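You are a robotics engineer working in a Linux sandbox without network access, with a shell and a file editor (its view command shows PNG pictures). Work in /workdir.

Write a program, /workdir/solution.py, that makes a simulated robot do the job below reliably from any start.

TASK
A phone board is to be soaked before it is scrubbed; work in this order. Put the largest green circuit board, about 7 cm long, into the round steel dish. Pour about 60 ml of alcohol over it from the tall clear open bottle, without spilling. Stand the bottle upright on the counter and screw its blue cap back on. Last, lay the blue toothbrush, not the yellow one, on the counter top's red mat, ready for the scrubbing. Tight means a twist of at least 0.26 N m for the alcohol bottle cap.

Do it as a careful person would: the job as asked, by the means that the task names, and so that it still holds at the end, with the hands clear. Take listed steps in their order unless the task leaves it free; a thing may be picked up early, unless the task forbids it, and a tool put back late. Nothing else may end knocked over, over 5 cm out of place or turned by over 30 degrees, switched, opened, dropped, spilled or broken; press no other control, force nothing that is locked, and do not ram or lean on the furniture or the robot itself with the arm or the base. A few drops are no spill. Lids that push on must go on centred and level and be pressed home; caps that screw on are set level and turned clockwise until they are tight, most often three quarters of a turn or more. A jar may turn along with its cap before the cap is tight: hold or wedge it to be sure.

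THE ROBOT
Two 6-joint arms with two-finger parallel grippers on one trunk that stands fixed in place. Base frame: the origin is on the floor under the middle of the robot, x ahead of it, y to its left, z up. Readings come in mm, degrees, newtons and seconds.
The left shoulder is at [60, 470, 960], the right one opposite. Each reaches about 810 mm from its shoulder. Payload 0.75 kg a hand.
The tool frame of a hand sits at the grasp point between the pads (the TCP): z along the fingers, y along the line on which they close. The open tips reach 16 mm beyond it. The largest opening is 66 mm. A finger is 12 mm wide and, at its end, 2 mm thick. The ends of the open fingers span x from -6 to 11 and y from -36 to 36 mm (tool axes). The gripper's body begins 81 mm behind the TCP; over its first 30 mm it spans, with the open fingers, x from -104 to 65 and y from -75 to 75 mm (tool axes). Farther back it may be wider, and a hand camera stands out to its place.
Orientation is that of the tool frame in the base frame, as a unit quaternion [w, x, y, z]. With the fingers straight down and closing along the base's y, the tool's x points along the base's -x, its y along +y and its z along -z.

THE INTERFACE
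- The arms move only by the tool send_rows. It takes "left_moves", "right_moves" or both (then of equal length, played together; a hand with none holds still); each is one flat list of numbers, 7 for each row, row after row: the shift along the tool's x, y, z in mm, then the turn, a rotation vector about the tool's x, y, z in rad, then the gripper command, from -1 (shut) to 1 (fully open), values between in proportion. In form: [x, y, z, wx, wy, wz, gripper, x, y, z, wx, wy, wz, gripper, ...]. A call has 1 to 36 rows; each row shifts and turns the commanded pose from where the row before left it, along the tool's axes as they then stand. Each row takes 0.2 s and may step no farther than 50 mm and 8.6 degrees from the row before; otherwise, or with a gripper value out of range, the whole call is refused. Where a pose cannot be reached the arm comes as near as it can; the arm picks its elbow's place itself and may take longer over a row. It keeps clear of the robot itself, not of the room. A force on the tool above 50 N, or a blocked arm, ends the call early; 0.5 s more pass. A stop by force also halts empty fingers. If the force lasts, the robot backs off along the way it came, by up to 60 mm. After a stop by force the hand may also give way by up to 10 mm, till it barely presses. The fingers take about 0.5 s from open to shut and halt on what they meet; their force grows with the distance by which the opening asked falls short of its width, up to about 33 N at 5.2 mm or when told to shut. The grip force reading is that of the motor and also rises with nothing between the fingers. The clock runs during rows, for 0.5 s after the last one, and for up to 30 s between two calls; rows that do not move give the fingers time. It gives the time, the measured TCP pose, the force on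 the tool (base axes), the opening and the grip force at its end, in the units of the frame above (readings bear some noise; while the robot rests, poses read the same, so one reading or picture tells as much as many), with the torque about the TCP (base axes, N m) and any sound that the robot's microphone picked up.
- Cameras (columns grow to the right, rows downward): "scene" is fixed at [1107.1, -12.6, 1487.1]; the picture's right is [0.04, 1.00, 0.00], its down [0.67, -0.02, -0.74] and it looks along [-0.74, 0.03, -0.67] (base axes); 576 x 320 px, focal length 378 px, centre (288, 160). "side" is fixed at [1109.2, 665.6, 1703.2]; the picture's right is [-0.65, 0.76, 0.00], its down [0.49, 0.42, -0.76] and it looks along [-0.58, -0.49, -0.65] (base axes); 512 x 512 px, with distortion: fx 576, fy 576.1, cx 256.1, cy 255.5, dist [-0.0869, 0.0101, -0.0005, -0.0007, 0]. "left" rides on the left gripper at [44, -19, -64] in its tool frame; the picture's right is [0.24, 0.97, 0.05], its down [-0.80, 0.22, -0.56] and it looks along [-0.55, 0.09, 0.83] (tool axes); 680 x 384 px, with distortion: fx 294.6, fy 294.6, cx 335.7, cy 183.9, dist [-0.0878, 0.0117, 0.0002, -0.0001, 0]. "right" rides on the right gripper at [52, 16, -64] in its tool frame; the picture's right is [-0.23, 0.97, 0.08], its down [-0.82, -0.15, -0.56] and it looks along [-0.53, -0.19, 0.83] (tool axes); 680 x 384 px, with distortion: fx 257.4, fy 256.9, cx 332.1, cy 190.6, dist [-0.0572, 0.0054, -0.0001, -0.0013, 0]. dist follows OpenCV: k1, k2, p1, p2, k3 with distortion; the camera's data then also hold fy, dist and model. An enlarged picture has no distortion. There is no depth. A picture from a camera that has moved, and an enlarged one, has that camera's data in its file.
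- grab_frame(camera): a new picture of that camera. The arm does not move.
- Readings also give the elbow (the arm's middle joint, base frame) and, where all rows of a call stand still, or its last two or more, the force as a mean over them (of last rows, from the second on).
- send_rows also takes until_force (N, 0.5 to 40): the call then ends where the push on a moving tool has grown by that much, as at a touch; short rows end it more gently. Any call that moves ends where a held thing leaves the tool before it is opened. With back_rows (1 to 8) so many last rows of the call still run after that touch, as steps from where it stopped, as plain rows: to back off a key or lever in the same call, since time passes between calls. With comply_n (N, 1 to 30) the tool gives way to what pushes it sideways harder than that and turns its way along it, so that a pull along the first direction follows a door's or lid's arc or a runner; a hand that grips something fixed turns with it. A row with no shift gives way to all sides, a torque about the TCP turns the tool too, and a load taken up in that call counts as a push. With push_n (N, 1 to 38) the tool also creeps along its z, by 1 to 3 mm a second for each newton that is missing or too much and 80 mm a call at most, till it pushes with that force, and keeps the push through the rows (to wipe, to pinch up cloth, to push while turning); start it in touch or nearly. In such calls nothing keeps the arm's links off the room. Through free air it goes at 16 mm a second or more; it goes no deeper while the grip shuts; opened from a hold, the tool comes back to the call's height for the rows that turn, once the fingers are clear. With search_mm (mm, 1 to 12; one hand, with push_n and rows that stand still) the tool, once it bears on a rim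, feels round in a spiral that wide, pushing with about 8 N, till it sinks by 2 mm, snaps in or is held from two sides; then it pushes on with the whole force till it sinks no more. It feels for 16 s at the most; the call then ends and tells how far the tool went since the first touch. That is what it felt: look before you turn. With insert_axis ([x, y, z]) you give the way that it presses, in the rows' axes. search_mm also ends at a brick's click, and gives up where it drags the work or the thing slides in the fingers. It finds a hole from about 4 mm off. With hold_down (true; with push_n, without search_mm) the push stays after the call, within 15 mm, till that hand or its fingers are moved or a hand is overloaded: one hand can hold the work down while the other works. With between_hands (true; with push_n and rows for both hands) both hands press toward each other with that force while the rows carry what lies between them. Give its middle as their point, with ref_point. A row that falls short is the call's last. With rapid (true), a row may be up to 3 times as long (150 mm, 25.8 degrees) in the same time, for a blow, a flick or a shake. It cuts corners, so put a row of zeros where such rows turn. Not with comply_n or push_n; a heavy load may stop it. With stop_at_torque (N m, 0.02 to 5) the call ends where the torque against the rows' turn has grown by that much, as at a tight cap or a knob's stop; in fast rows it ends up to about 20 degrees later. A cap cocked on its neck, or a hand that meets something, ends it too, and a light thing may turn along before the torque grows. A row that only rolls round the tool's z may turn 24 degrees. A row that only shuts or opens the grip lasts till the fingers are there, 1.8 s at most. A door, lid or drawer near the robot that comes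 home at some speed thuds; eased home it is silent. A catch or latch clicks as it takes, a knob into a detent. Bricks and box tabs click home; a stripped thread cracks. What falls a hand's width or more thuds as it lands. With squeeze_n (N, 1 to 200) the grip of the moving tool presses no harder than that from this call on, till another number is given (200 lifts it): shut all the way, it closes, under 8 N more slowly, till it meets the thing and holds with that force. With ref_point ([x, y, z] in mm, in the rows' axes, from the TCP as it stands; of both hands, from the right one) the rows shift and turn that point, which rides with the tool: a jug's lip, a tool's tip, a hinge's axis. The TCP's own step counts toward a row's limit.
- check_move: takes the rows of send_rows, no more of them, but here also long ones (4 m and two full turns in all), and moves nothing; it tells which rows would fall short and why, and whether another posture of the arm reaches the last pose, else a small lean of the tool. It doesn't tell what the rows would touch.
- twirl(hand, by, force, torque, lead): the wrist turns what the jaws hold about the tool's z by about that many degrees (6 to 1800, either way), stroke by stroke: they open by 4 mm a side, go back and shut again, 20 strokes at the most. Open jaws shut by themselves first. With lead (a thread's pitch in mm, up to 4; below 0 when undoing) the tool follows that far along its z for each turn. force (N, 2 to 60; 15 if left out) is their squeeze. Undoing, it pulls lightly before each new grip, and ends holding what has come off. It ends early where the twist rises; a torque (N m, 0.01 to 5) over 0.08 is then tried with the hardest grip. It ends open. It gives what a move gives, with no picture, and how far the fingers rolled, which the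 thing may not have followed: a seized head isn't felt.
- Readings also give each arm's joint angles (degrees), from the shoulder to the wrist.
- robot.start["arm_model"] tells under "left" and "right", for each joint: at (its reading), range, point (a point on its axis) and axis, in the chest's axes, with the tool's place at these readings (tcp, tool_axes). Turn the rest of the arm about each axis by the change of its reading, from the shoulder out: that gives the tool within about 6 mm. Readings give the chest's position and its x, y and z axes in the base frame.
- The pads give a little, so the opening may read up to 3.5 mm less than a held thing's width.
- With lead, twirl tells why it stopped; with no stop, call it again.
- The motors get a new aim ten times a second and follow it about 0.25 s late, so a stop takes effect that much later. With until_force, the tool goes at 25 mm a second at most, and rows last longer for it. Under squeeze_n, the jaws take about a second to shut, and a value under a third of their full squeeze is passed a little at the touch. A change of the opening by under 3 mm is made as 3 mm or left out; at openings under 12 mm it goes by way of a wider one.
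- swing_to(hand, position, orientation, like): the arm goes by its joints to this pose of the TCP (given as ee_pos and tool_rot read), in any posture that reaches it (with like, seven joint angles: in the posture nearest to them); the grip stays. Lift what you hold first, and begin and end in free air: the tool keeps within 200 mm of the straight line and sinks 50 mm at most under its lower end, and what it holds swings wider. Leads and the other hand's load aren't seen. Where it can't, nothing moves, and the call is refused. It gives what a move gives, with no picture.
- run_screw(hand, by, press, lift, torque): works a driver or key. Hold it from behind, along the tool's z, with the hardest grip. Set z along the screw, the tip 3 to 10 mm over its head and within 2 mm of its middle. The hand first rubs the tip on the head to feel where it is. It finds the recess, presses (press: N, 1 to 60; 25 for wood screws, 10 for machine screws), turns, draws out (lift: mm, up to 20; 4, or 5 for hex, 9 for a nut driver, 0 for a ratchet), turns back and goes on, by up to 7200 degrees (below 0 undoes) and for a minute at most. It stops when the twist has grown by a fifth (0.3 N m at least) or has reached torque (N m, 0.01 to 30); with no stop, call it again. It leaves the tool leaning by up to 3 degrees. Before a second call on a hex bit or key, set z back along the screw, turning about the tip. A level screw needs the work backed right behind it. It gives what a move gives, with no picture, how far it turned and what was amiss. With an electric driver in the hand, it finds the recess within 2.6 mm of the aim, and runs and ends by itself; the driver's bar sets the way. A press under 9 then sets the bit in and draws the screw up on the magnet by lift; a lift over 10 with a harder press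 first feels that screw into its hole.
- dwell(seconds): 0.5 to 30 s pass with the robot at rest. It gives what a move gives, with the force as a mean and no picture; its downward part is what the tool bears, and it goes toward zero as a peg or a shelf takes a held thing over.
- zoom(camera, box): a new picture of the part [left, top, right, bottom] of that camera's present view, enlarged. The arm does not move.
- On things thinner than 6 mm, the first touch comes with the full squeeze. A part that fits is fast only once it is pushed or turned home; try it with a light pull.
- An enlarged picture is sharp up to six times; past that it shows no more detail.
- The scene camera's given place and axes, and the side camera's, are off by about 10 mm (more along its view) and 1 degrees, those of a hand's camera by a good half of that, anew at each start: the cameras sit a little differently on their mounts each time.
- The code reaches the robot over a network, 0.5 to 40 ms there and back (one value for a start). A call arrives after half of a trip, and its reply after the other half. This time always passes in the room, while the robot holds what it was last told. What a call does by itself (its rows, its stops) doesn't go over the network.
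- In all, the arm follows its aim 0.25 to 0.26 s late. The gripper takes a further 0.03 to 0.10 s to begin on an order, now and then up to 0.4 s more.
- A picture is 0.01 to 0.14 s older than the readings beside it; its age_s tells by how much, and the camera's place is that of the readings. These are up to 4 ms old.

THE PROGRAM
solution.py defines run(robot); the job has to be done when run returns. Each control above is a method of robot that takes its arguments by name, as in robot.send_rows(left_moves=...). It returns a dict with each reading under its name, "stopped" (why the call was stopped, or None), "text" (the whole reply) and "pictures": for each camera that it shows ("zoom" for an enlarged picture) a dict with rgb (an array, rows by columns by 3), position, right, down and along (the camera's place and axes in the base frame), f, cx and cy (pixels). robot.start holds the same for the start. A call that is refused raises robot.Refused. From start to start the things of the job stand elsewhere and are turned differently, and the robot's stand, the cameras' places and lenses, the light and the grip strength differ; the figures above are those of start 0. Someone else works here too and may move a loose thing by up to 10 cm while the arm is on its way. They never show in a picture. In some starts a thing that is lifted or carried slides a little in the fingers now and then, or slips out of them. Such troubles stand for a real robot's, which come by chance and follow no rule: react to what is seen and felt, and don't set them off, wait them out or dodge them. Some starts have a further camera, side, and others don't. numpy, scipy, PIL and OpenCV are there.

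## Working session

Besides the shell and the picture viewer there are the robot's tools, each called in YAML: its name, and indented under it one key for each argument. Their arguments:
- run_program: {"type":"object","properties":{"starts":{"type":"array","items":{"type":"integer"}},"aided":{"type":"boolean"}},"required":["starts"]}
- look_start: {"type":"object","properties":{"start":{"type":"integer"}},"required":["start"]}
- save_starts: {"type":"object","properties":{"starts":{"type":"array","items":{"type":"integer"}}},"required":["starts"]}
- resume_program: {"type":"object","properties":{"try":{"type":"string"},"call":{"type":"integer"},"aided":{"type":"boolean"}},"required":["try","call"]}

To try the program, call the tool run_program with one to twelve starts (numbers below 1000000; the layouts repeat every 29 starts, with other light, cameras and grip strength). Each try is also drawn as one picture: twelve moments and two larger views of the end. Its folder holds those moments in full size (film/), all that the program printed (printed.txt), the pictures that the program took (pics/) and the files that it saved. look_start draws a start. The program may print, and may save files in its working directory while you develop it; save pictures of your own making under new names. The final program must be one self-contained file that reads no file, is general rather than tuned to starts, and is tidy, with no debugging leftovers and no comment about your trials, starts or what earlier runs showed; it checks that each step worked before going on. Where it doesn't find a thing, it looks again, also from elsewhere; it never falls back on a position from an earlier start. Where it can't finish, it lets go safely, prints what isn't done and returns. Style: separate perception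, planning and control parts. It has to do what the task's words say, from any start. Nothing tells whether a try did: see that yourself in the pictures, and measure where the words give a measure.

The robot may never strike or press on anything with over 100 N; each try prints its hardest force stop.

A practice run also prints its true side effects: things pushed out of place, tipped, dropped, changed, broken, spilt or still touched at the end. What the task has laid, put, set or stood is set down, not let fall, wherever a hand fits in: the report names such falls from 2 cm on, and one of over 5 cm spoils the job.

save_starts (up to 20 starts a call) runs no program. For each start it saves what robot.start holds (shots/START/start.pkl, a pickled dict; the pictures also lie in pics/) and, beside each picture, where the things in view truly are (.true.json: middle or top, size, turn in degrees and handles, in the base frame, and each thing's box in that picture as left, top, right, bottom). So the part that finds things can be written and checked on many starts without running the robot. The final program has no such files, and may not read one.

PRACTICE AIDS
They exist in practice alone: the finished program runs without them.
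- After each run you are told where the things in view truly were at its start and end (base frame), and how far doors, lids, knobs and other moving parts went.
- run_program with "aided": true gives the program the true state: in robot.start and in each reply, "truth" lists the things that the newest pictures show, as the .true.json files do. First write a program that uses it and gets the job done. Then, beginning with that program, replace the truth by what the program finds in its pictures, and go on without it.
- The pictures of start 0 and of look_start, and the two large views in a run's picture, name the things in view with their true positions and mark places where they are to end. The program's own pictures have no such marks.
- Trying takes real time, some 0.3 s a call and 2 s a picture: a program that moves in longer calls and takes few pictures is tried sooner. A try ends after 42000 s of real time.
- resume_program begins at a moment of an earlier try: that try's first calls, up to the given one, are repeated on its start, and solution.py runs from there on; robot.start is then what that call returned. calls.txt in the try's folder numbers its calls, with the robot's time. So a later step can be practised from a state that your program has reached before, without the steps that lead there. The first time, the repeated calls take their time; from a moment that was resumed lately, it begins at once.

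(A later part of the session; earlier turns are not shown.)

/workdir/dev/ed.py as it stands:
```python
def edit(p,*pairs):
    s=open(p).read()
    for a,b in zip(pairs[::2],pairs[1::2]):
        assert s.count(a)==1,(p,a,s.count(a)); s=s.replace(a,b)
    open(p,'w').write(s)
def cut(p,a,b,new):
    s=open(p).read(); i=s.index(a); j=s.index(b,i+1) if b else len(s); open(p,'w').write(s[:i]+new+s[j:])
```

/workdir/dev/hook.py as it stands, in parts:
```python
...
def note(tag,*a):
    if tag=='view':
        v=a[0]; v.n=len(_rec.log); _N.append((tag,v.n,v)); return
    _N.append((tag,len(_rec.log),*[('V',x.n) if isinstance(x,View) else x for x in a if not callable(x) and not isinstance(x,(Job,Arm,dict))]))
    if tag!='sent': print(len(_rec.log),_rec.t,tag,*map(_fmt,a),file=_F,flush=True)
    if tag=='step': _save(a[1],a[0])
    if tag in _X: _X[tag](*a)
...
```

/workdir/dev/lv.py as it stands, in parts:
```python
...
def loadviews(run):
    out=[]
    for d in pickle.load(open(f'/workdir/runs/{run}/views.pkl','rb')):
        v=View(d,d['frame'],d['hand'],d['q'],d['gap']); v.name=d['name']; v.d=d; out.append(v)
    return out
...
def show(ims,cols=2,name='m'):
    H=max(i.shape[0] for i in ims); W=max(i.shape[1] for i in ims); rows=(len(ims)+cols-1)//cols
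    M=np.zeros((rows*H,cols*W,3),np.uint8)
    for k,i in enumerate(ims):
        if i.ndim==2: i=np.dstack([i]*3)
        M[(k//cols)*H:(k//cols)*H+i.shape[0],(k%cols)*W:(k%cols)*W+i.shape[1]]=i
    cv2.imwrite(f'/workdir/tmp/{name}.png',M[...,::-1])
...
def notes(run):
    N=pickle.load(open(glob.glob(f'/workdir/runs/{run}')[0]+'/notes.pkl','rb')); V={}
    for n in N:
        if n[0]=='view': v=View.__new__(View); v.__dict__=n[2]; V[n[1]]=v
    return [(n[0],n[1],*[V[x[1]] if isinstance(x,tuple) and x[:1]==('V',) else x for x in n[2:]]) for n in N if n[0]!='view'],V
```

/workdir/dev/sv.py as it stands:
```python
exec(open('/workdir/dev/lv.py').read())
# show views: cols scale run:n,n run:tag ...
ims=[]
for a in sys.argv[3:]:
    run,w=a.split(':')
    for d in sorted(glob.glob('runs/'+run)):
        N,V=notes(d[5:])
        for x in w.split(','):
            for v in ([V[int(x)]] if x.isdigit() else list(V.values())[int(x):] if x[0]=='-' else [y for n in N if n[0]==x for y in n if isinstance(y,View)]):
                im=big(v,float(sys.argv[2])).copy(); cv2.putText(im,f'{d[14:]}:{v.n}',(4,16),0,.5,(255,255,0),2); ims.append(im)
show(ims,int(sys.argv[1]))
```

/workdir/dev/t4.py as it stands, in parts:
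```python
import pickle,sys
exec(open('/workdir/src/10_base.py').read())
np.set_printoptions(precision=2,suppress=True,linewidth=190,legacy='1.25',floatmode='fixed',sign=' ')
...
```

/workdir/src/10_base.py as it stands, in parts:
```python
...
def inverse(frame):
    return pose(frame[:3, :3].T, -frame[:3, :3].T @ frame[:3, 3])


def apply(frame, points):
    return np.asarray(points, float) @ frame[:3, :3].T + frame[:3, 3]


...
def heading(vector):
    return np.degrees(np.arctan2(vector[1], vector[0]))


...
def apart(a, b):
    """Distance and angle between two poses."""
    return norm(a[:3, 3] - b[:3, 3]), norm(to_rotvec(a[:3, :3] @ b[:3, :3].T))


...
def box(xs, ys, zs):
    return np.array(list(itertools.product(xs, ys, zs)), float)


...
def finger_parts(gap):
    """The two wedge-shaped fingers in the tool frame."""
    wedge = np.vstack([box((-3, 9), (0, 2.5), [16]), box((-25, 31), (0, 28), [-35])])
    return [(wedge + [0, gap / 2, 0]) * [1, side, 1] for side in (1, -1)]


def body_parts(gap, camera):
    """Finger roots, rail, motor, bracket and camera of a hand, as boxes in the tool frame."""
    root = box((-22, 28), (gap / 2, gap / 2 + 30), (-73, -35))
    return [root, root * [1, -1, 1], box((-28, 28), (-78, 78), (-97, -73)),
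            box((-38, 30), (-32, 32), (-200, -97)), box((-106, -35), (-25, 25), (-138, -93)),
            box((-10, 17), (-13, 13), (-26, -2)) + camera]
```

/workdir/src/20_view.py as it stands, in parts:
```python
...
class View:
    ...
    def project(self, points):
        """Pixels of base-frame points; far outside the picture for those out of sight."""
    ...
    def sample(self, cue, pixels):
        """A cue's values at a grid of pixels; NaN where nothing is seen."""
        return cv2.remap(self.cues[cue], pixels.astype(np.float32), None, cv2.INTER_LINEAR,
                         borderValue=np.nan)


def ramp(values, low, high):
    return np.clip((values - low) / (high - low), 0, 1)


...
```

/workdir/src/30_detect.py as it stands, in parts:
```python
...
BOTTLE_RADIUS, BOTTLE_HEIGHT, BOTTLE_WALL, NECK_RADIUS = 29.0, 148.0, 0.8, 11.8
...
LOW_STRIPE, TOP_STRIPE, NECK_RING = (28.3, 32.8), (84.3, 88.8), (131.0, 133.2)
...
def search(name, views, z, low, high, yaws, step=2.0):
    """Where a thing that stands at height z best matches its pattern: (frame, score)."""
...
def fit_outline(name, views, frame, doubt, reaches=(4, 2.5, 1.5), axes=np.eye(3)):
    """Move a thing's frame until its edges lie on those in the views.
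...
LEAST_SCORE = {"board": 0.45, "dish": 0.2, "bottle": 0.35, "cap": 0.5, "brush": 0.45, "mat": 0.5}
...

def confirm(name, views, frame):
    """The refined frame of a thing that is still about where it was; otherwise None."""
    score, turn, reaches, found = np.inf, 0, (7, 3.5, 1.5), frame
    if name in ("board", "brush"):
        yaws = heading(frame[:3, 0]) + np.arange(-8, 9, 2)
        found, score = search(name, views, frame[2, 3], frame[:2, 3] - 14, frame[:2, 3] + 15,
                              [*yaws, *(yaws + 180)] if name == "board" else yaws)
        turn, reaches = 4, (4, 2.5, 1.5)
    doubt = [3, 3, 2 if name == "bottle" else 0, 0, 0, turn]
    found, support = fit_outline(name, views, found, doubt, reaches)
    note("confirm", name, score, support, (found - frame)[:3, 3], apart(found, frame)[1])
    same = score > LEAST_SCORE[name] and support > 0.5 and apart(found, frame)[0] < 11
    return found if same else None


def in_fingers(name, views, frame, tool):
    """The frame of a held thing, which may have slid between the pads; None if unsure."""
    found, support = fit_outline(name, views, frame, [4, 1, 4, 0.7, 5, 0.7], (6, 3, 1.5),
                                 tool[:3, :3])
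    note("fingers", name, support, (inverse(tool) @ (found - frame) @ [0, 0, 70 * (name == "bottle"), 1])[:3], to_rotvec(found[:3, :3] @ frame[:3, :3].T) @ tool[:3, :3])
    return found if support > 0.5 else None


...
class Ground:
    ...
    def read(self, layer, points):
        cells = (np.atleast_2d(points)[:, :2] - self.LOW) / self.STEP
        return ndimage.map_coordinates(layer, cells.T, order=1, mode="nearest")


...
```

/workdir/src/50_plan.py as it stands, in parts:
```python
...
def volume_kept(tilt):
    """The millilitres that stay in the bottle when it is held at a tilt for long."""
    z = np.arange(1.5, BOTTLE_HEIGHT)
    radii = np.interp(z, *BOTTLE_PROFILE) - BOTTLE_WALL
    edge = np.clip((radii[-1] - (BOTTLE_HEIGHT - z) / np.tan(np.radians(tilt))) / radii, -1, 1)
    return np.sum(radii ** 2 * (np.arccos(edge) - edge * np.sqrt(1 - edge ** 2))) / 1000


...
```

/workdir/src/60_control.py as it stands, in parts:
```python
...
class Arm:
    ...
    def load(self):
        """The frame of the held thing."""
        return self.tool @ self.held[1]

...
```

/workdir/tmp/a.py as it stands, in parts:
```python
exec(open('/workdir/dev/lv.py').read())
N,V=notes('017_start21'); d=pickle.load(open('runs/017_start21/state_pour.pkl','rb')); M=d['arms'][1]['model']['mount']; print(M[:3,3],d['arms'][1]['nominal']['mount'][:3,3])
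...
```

View /workdir/tmp/m.png

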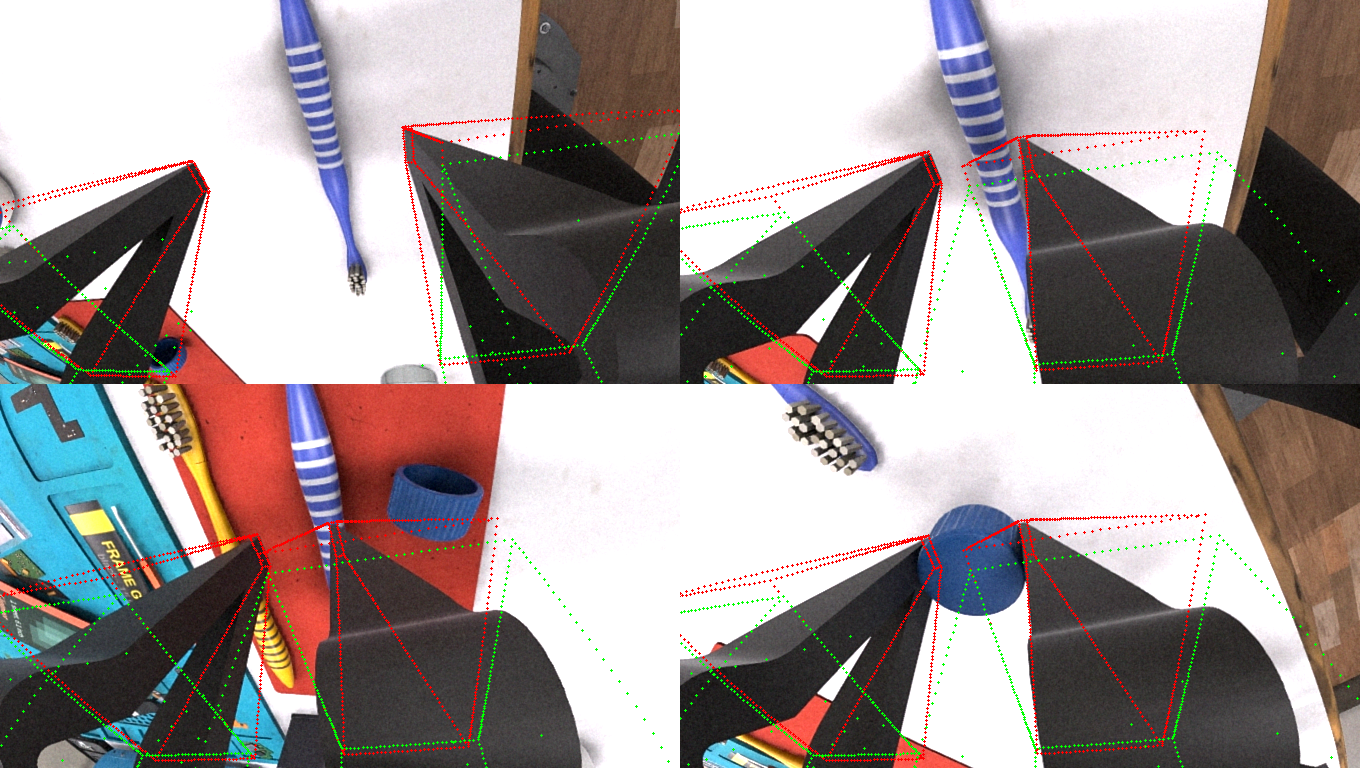

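```bash
cd /workdir && export OMP_NUM_THREADS=1 && python - <<'E'
exec(open('/workdir/dev/ed.py').read())
edit('/workdir/src/10_base.py','box((-25, 31), (0, 28), [-35])','box((-22, 23), (3, 26), [-40])','box((-22, 28), (gap / 2, gap / 2 + 30), (-73, -35))','box((-22, 23), (gap / 2 + 4, gap / 2 + 30), (-73, -40))')
cut('/workdir/src/30_detect.py','def confirm','def in_fingers','''def confirm(name, views, frame):
    """The refined frame of a thing that is still about where it was; otherwise None."""
    score, reaches, found = np.inf, (7, 3.5, 1.5), frame
    if name == "board":
        yaws = heading(frame[:3, 0]) + np.arange(-8, 9, 2)
        found, score = search(name, views, frame[2, 3], frame[:2, 3] - 14, frame[:2, 3] + 15,
                              [*yaws, *(yaws + 180)])
        reaches = (4, 2.5, 1.5)
    doubt = [3, 3, 2 * (name == "bottle"), 0, 0, 4 * (name in ("board", "brush"))]
    found, support = fit_outline(name, views, found, doubt, reaches)
    note("confirm", name, score, support, (found - frame)[:3, 3], apart(found, frame)[1])
    same = score > LEAST_SCORE[name] and support > 0.5 and apart(found, frame)[0] < 11
    return found if same else None


''')
E
python dev/sv.py 3 0.75 '017_start*:level'
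```

```text
(no output)
```

View /workdir/tmp/m.png

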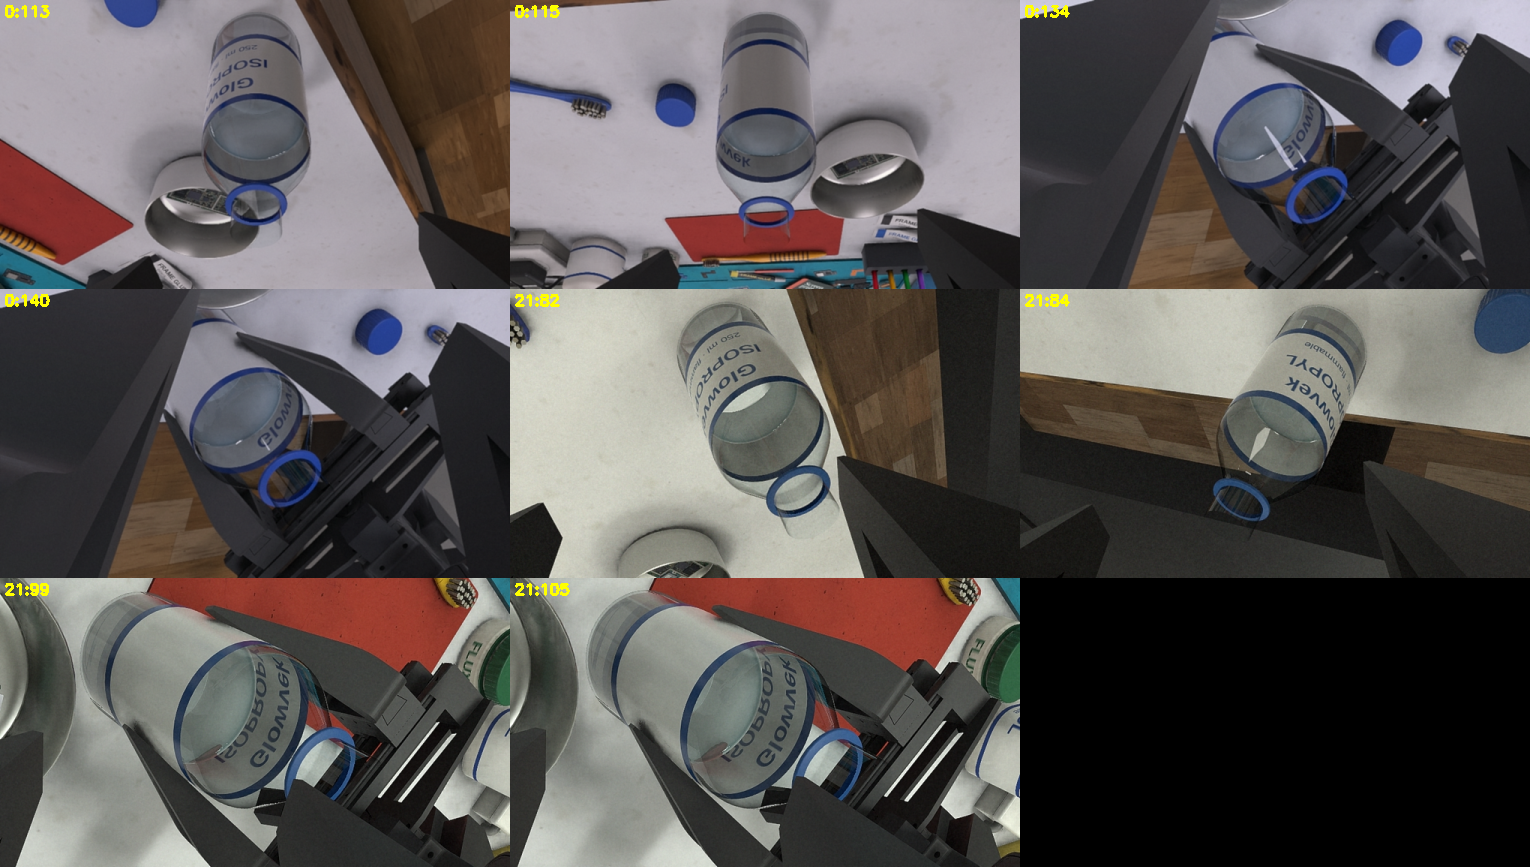

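```bash
cd /workdir && export OMP_NUM_THREADS=1 && cat > src/40_level.py <<'E'

def far_wall(view, bottle, angles, heights):
    """The inside of the bottle's far wall, seen through its shoulder, rolled out flat.

    Returns the log colours (heights by angles) and a mask of what the near label leaves in sight.
    """
    eye = apply(inverse(bottle), view.eye)
    around, z = np.meshgrid(np.radians(heading(-eye) + angles), heights)
    radius = BOTTLE_RADIUS - BOTTLE_WALL / 2
    points = np.stack([radius * np.cos(around), radius * np.sin(around), z], -1)
    rays = eye - points
    across = -2 * (points * rays)[..., :2].sum(-1) / (rays[..., :2] ** 2).sum(-1)
    pixels = view.project(apply(bottle, points)).astype(np.float32)
    in_sight = (z + across * rays[..., 2] > TOP_STRIPE[1] + 2) & np.isfinite(view.sample("dark", pixels))
    return np.log(cv2.remap(view.rgb, pixels, None, cv2.INTER_CUBIC) + np.float32(10)), in_sight


def best_line(evidence, angles, step):
    """The row and the slant (rows at 90 degrees) of the tilted circle with the most evidence."""
    rows, columns = np.indices(evidence.shape, np.float32)
    slants = np.arange(-3, 3.01, 0.25) / step
    scores = []
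    for slant in slants:
        level = cv2.remap(evidence.astype(np.float32), columns,
                          rows + np.float32(slant * np.sin(np.radians(angles))), cv2.INTER_LINEAR)
        scores.append(np.nansum(level, 1) / (np.isfinite(level).sum(1) + 0.2 * len(angles)))
    return np.max(scores, 0)


def liquid_level(view, bottle, step=0.2):
    """The liquid's height in the upright bottle, and how clearly it shows."""
    bottle, support = fit_outline("bottle", [view], bottle, [3, 3, 3, 2, 2, 0], (7, 4, 2, 1.5))
    angles, heights = np.arange(-50, 50, 0.5), np.arange(16, 92, step)
    logs, in_sight = far_wall(view, bottle, angles, heights)
    light = ndimage.gaussian_filter(logs.mean(2), 1)
    fall = -ndimage.gaussian_filter1d(light, 0.5 / step, 0, 1) / step
    stripe = best_line(ramp(fall, 0, 1), angles, step) * (np.abs(heights - TOP_STRIPE[0]) < 3)
    blank = cv2.morphologyEx(light, cv2.MORPH_CLOSE, cv2.getStructuringElement(cv2.MORPH_ELLIPSE, (15, 15)))
    fall = -ndimage.gaussian_filter(blank, (0.4 / step, 2), (1, 0)) / step
    tint = -ndimage.gaussian_filter(logs @ [-1, 1.4, -0.4], (1 / step, 4), (1, 0)) / step
    evidence = np.clip(fall / 0.12, -1, 1) + np.clip(tint / 0.025, -1, 1)
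    scores = best_line(np.where(in_sight, evidence, np.nan), angles, step) * (heights < 80)
    level = heights[scores.argmax()]
    rival = scores[np.abs(heights - level) > 2.5].max()
    note("wall", support, heights[stripe.argmax()], level, scores.max(), rival, lambda: (logs, in_sight, fall, tint, scores))
    return level + TOP_STRIPE[0] - heights[stripe.argmax()], scores.max() - rival


E
cat > dev/l1.py <<'E'
exec(open('/workdir/dev/lv.py').read())
ims=[]
def note(tag,*a):
    if tag!='wall': return
    print(name,np.array(a[:-1]),end=' '); logs,ins,fall,tint,sc=a[-1]()
    im=np.clip(np.exp(logs-np.median(logs[200:300],axis=(0,1)))*120,0,255); im[~ins]*=.4
    g=lambda x:np.dstack([np.clip(128+128*x,0,255)*ins]*3)
    parts=[im]+([g(fall/.2),g(tint/.04)] if FULL else [])+[np.zeros((len(sc),40,3))]
    for r,s in enumerate(sc): parts[-1][r,:int(max(s,0)*25)]=255
    im=np.hstack(parts).astype(np.uint8); im[sc.argmax(),90:110]=(255,0,0); im=im[::-1].copy(); cv2.putText(im,f'{name} {a[2]:.1f}',(2,374),0,.45,(255,255,0)); ims.append(im)
FULL=int(sys.argv[1])
for a in sys.argv[2:]:
    for d in sorted(glob.glob('runs/'+a)):
        if d.endswith('007_start22'): L=[(k,v,v.d['B']) for k,v in enumerate(loadviews(d[5:])) if v.name=='level'][::2]
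        else: L=[(n[2].n,n[2],n[3]) for n in notes(d[5:])[0] if n[0]=='level']
        for k,v,B in L: name=f'{d[14:]}:{k}'; print(np.array(liquid_level(v,B)))
show(ims,3 if FULL else 8)
E
python dev/l1.py 1 '017*' 007_start22
```

```text
0:113 [ 0.89 86.2  69.2   1.35  0.29] [67.3   1.06]
0:115 [ 0.91 85.8  69.4   1.03  0.41] [67.9   0.62]
0:134 [ 0.25 84.8  68.2   0.7   0.52] [67.7   0.18]
0:140 [ 0.12 85.4  69.4   0.87  0.63] [68.3   0.24]
21:82 [ 0.79 85.4  55.8   1.25  0.35] [54.7  0.9]
21:84 [ 0.92 85.6  56.4   0.9   0.22] [55.1   0.69]
21:99 [ 0.97 84.8  55.4   1.21  0.61] [54.9  0.6]
21:105 [ 0.96 84.6  55.6   1.21  0.49] [55.3   0.72]
22:0 [ 0.93 85.6  62.8   1.21  0.47] [61.5   0.74]
22:10 [ 0.94 85.   62.2   1.09  0.4 ] [61.5   0.69]
22:20 [ 0.91 84.8  60.    1.02  0.38] [59.5   0.64]
```

View /workdir/tmp/m.png

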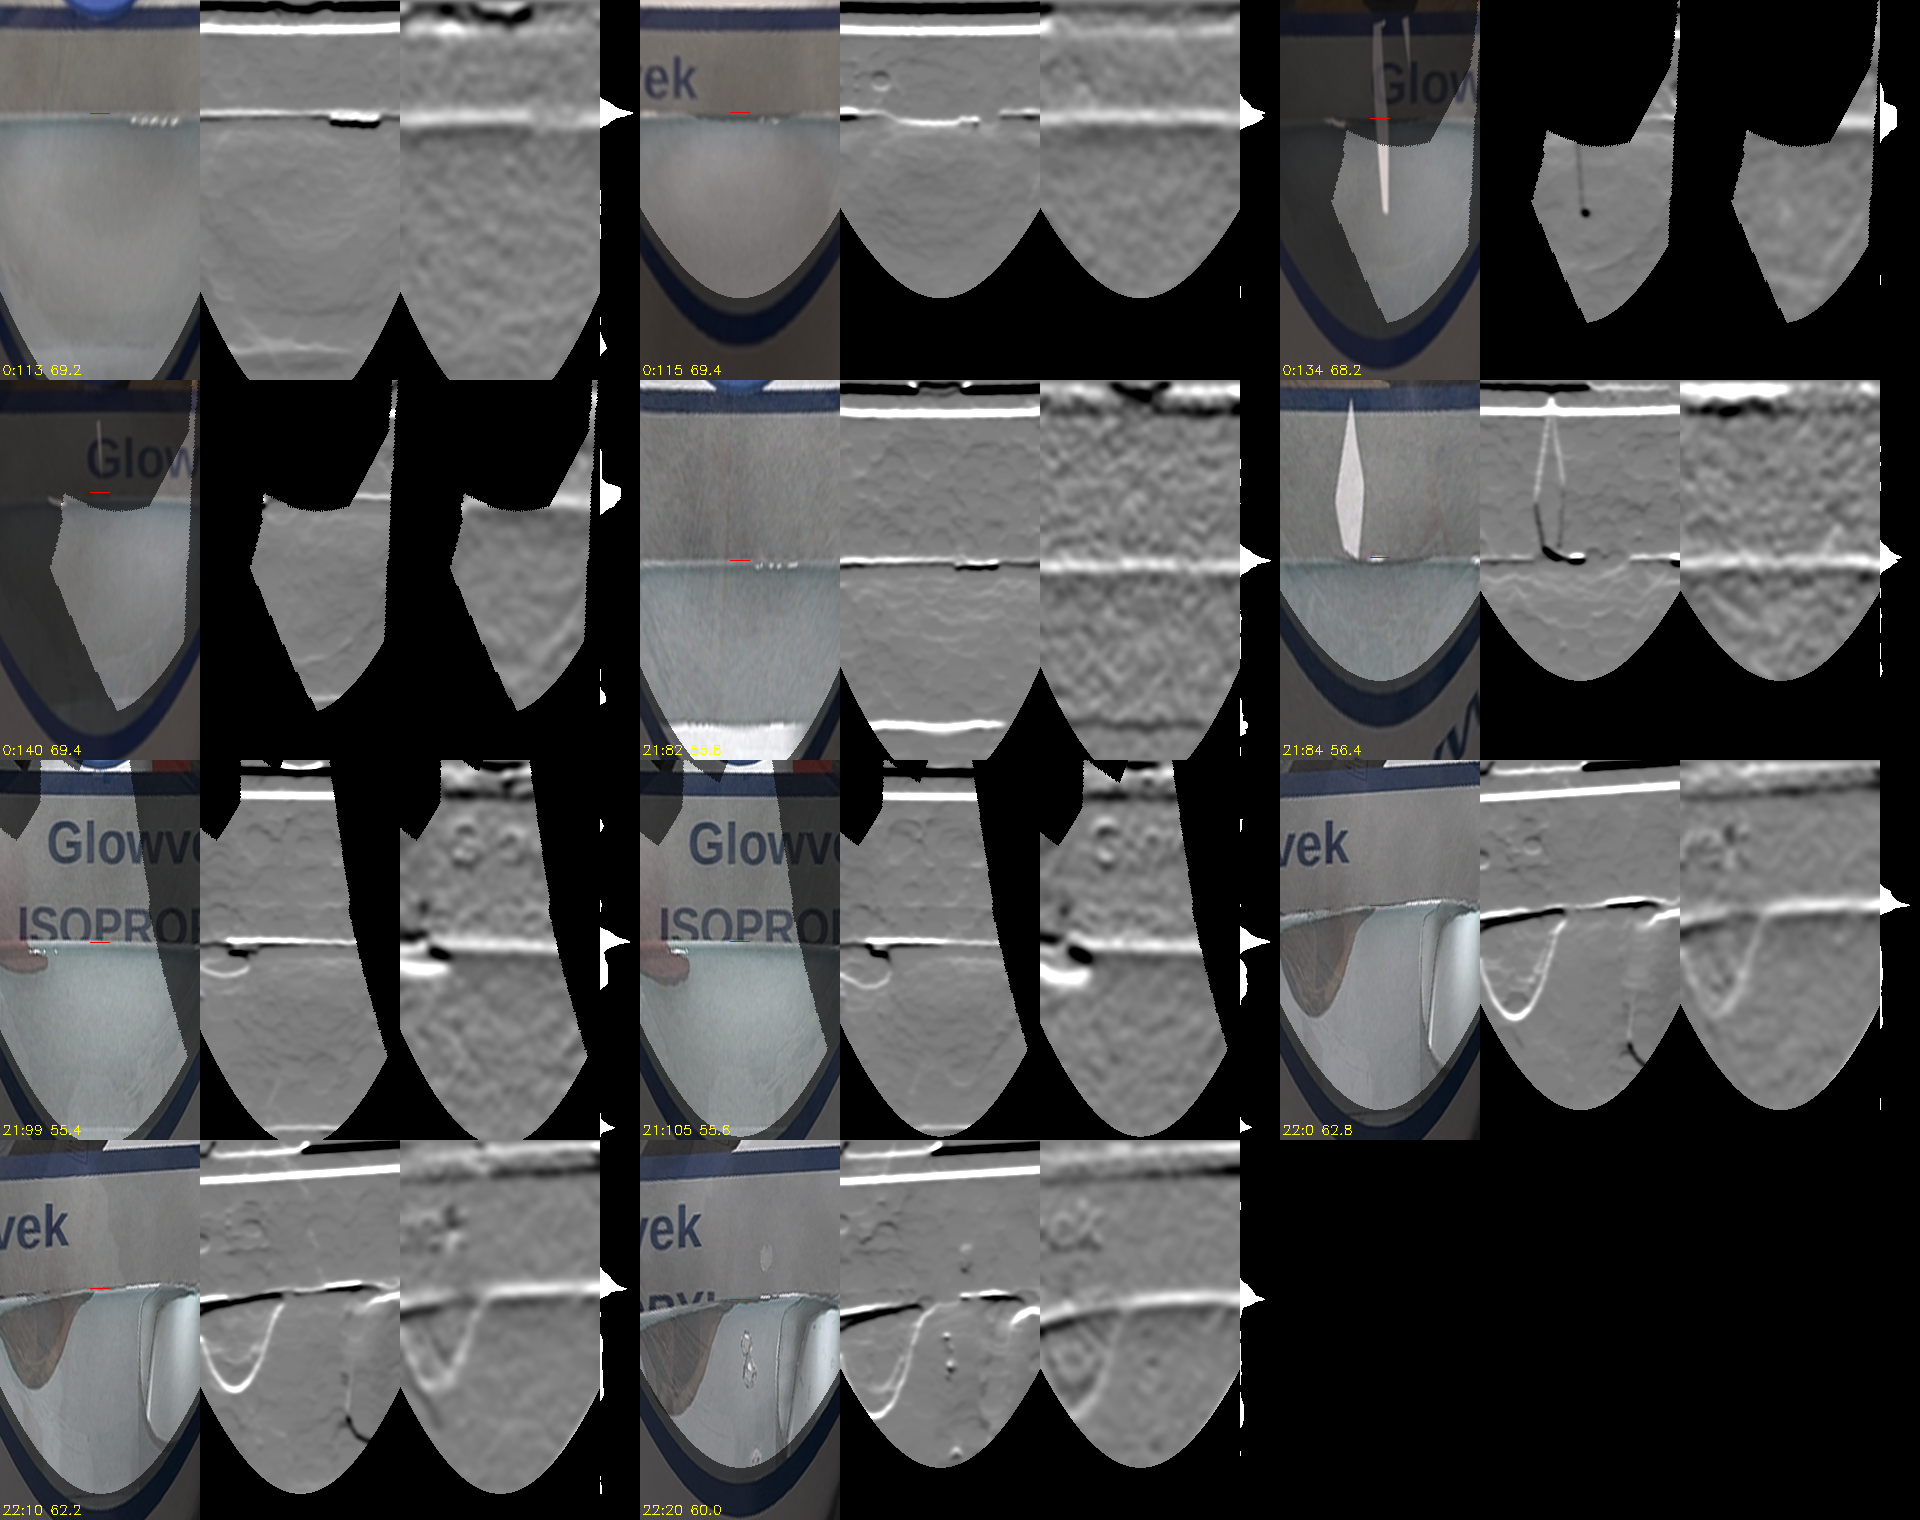

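```bash
cd /workdir && export OMP_NUM_THREADS=1 && cat > tmp/a.py <<'E'
exec(open('/workdir/dev/lv.py').read())
print([(t,round(volume_kept(t),1)) for t in (70,74,77,79,81,83,85,87,89,91,93,95,97)])
st,log=pickle.load(open('runs/007_start22/log.pkl','rb'))
for v in loadviews('007_start22'):
    if v.name=='level': print(v.d.get('n'),np.array(liquid_level(v,v.d['B'])))
print(open('runs/007_start22/printed.txt').read()[-1500:])
for d in sorted(glob.glob('runs/008*')):
    st,log=pickle.load(open(d+'/log.pkl','rb')); T=[]
    for n,k,r in log:
        if n=='send_rows' and not isinstance(r,str) and 'right_moves' in k:
            R=Rotation.from_quat(np.roll(r['right_tool_rot'],-1)).as_matrix(); T.append(abs(R[:,2]@r['right_wrist_torque']))
    print(d[9:],np.percentile(T,[50,90]),end='; ')
E
python tmp/a.py
```

```text
[(70, 243.1), (74, 221.4), (77, 197.0), (79, 178.2), (81, 158.3), (83, 138.1), (85, 117.8), (87, 97.7), (89, 78.3), (91, 59.8), (93, 42.8), (95, 27.6), (97, 15.7)]
0 [61.5   0.74]
74 [61.5   0.64]
77 [61.5   0.69]
80 [61.3   0.63]
83 [59.5   0.64]
86 [55.9   0.48]
.3, 0.13), (2.1, 0.28), (1.4, 0.12), (0.9, 0.44), (3.7, 0.92), (2.4, 0.59), (0.4, 0.14)]
spy [ 55.58  31.4   44.1   15.8   83.68 -23.17]
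0.1227213512574747 [{'name': 'alcohol bottle', 'centre': [358.0, 126.0, 917.0], 'size': [58.0, 58.0, 148.0], 'yaw': 98.0, 'tilt': 3, 'foot_top_z': [841.0, 992.0]}]
spy [  26.71   52.3    41.25   50.35   82.76 -158.53]
settle [(2.8, 0.48), (1.7, 0.55), (2.0, 0.38), (3.9, 0.25), (1.7, 0.4), (2.6, 0.41), (3.7, 0.43), (2.3, 0.31)]
top 86 86.3315059229287
2.5 86.3315059229287 []
7.100000000000023 86.3315059229287 []
13.600000000000023 86.3315059229287 []
22.100000000000023 86.32415992305901 []
[{'name': 'steel wash dish', 'centre': [419.0, 115.0, 797.0], 'size': [100.0, 98.0, 42.0], 'yaw': 62.0, 'tilt': 0, 'foot_top_z': [776.0, 819.0]}, {'name': 'alcohol bottle', 'centre': [334.0, 131.0, 865.0], 'size': [58.0, 58.0, 148.0], 'yaw': 85.0, 'tilt': 85, 'foot_top_z': [822.0, 909.0]}]
settle [(2.0, 0.67), (1.8, 0.58), (3.6, 0.76), (1.7, 0.5), (1.7, 0.34), (4.0, 0.87), (2.6, 0.71), (1.2, 0.48)]
spy [ 55.56  31.52  44.06  15.81  83.61 -23.21]
0.27205050423608584 [{'name': 'alcohol bottle', 'centre': [359.0, 127.0, 916.0], 'size': [58.0, 58.0, 148.0], 'yaw': 99.0, 'tilt': 3, 'foot_top_z': [840.0, 992.0]}]
[[ 0.    0.07  0.  ]
 [-0.19  0.23  0.15]
 [-0.1   0.1   0.08]
 [-1.48  0.17  0.22]
 [-0.69 -0.24  0.28]
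 [ 0.    0.18  0.  ]] [[ 0.    0.13  0.  ]
 [-0.19  0.09  0.12]
 [-0.08  0.05  0.03]
 [-0.7   0.06  0.15]
 [-0.85  0.12  0.19]
 [ 0.    0.18  0.  ]]

start0 [0.04 0.09]; start1 [0.05 0.09]; start12 [0.06 0.09]; start14 [0.04 0.08]; start17 [0.04 0.1 ]; start19 [0.02 0.09]; start20 [0.03 0.08]; start21 [0.04 0.1 ]; start4 [0.05 0.09]; start5 [0.03 0.07]; start7 [0.04 0.09]; start8 [0.04 0.07]; 
```

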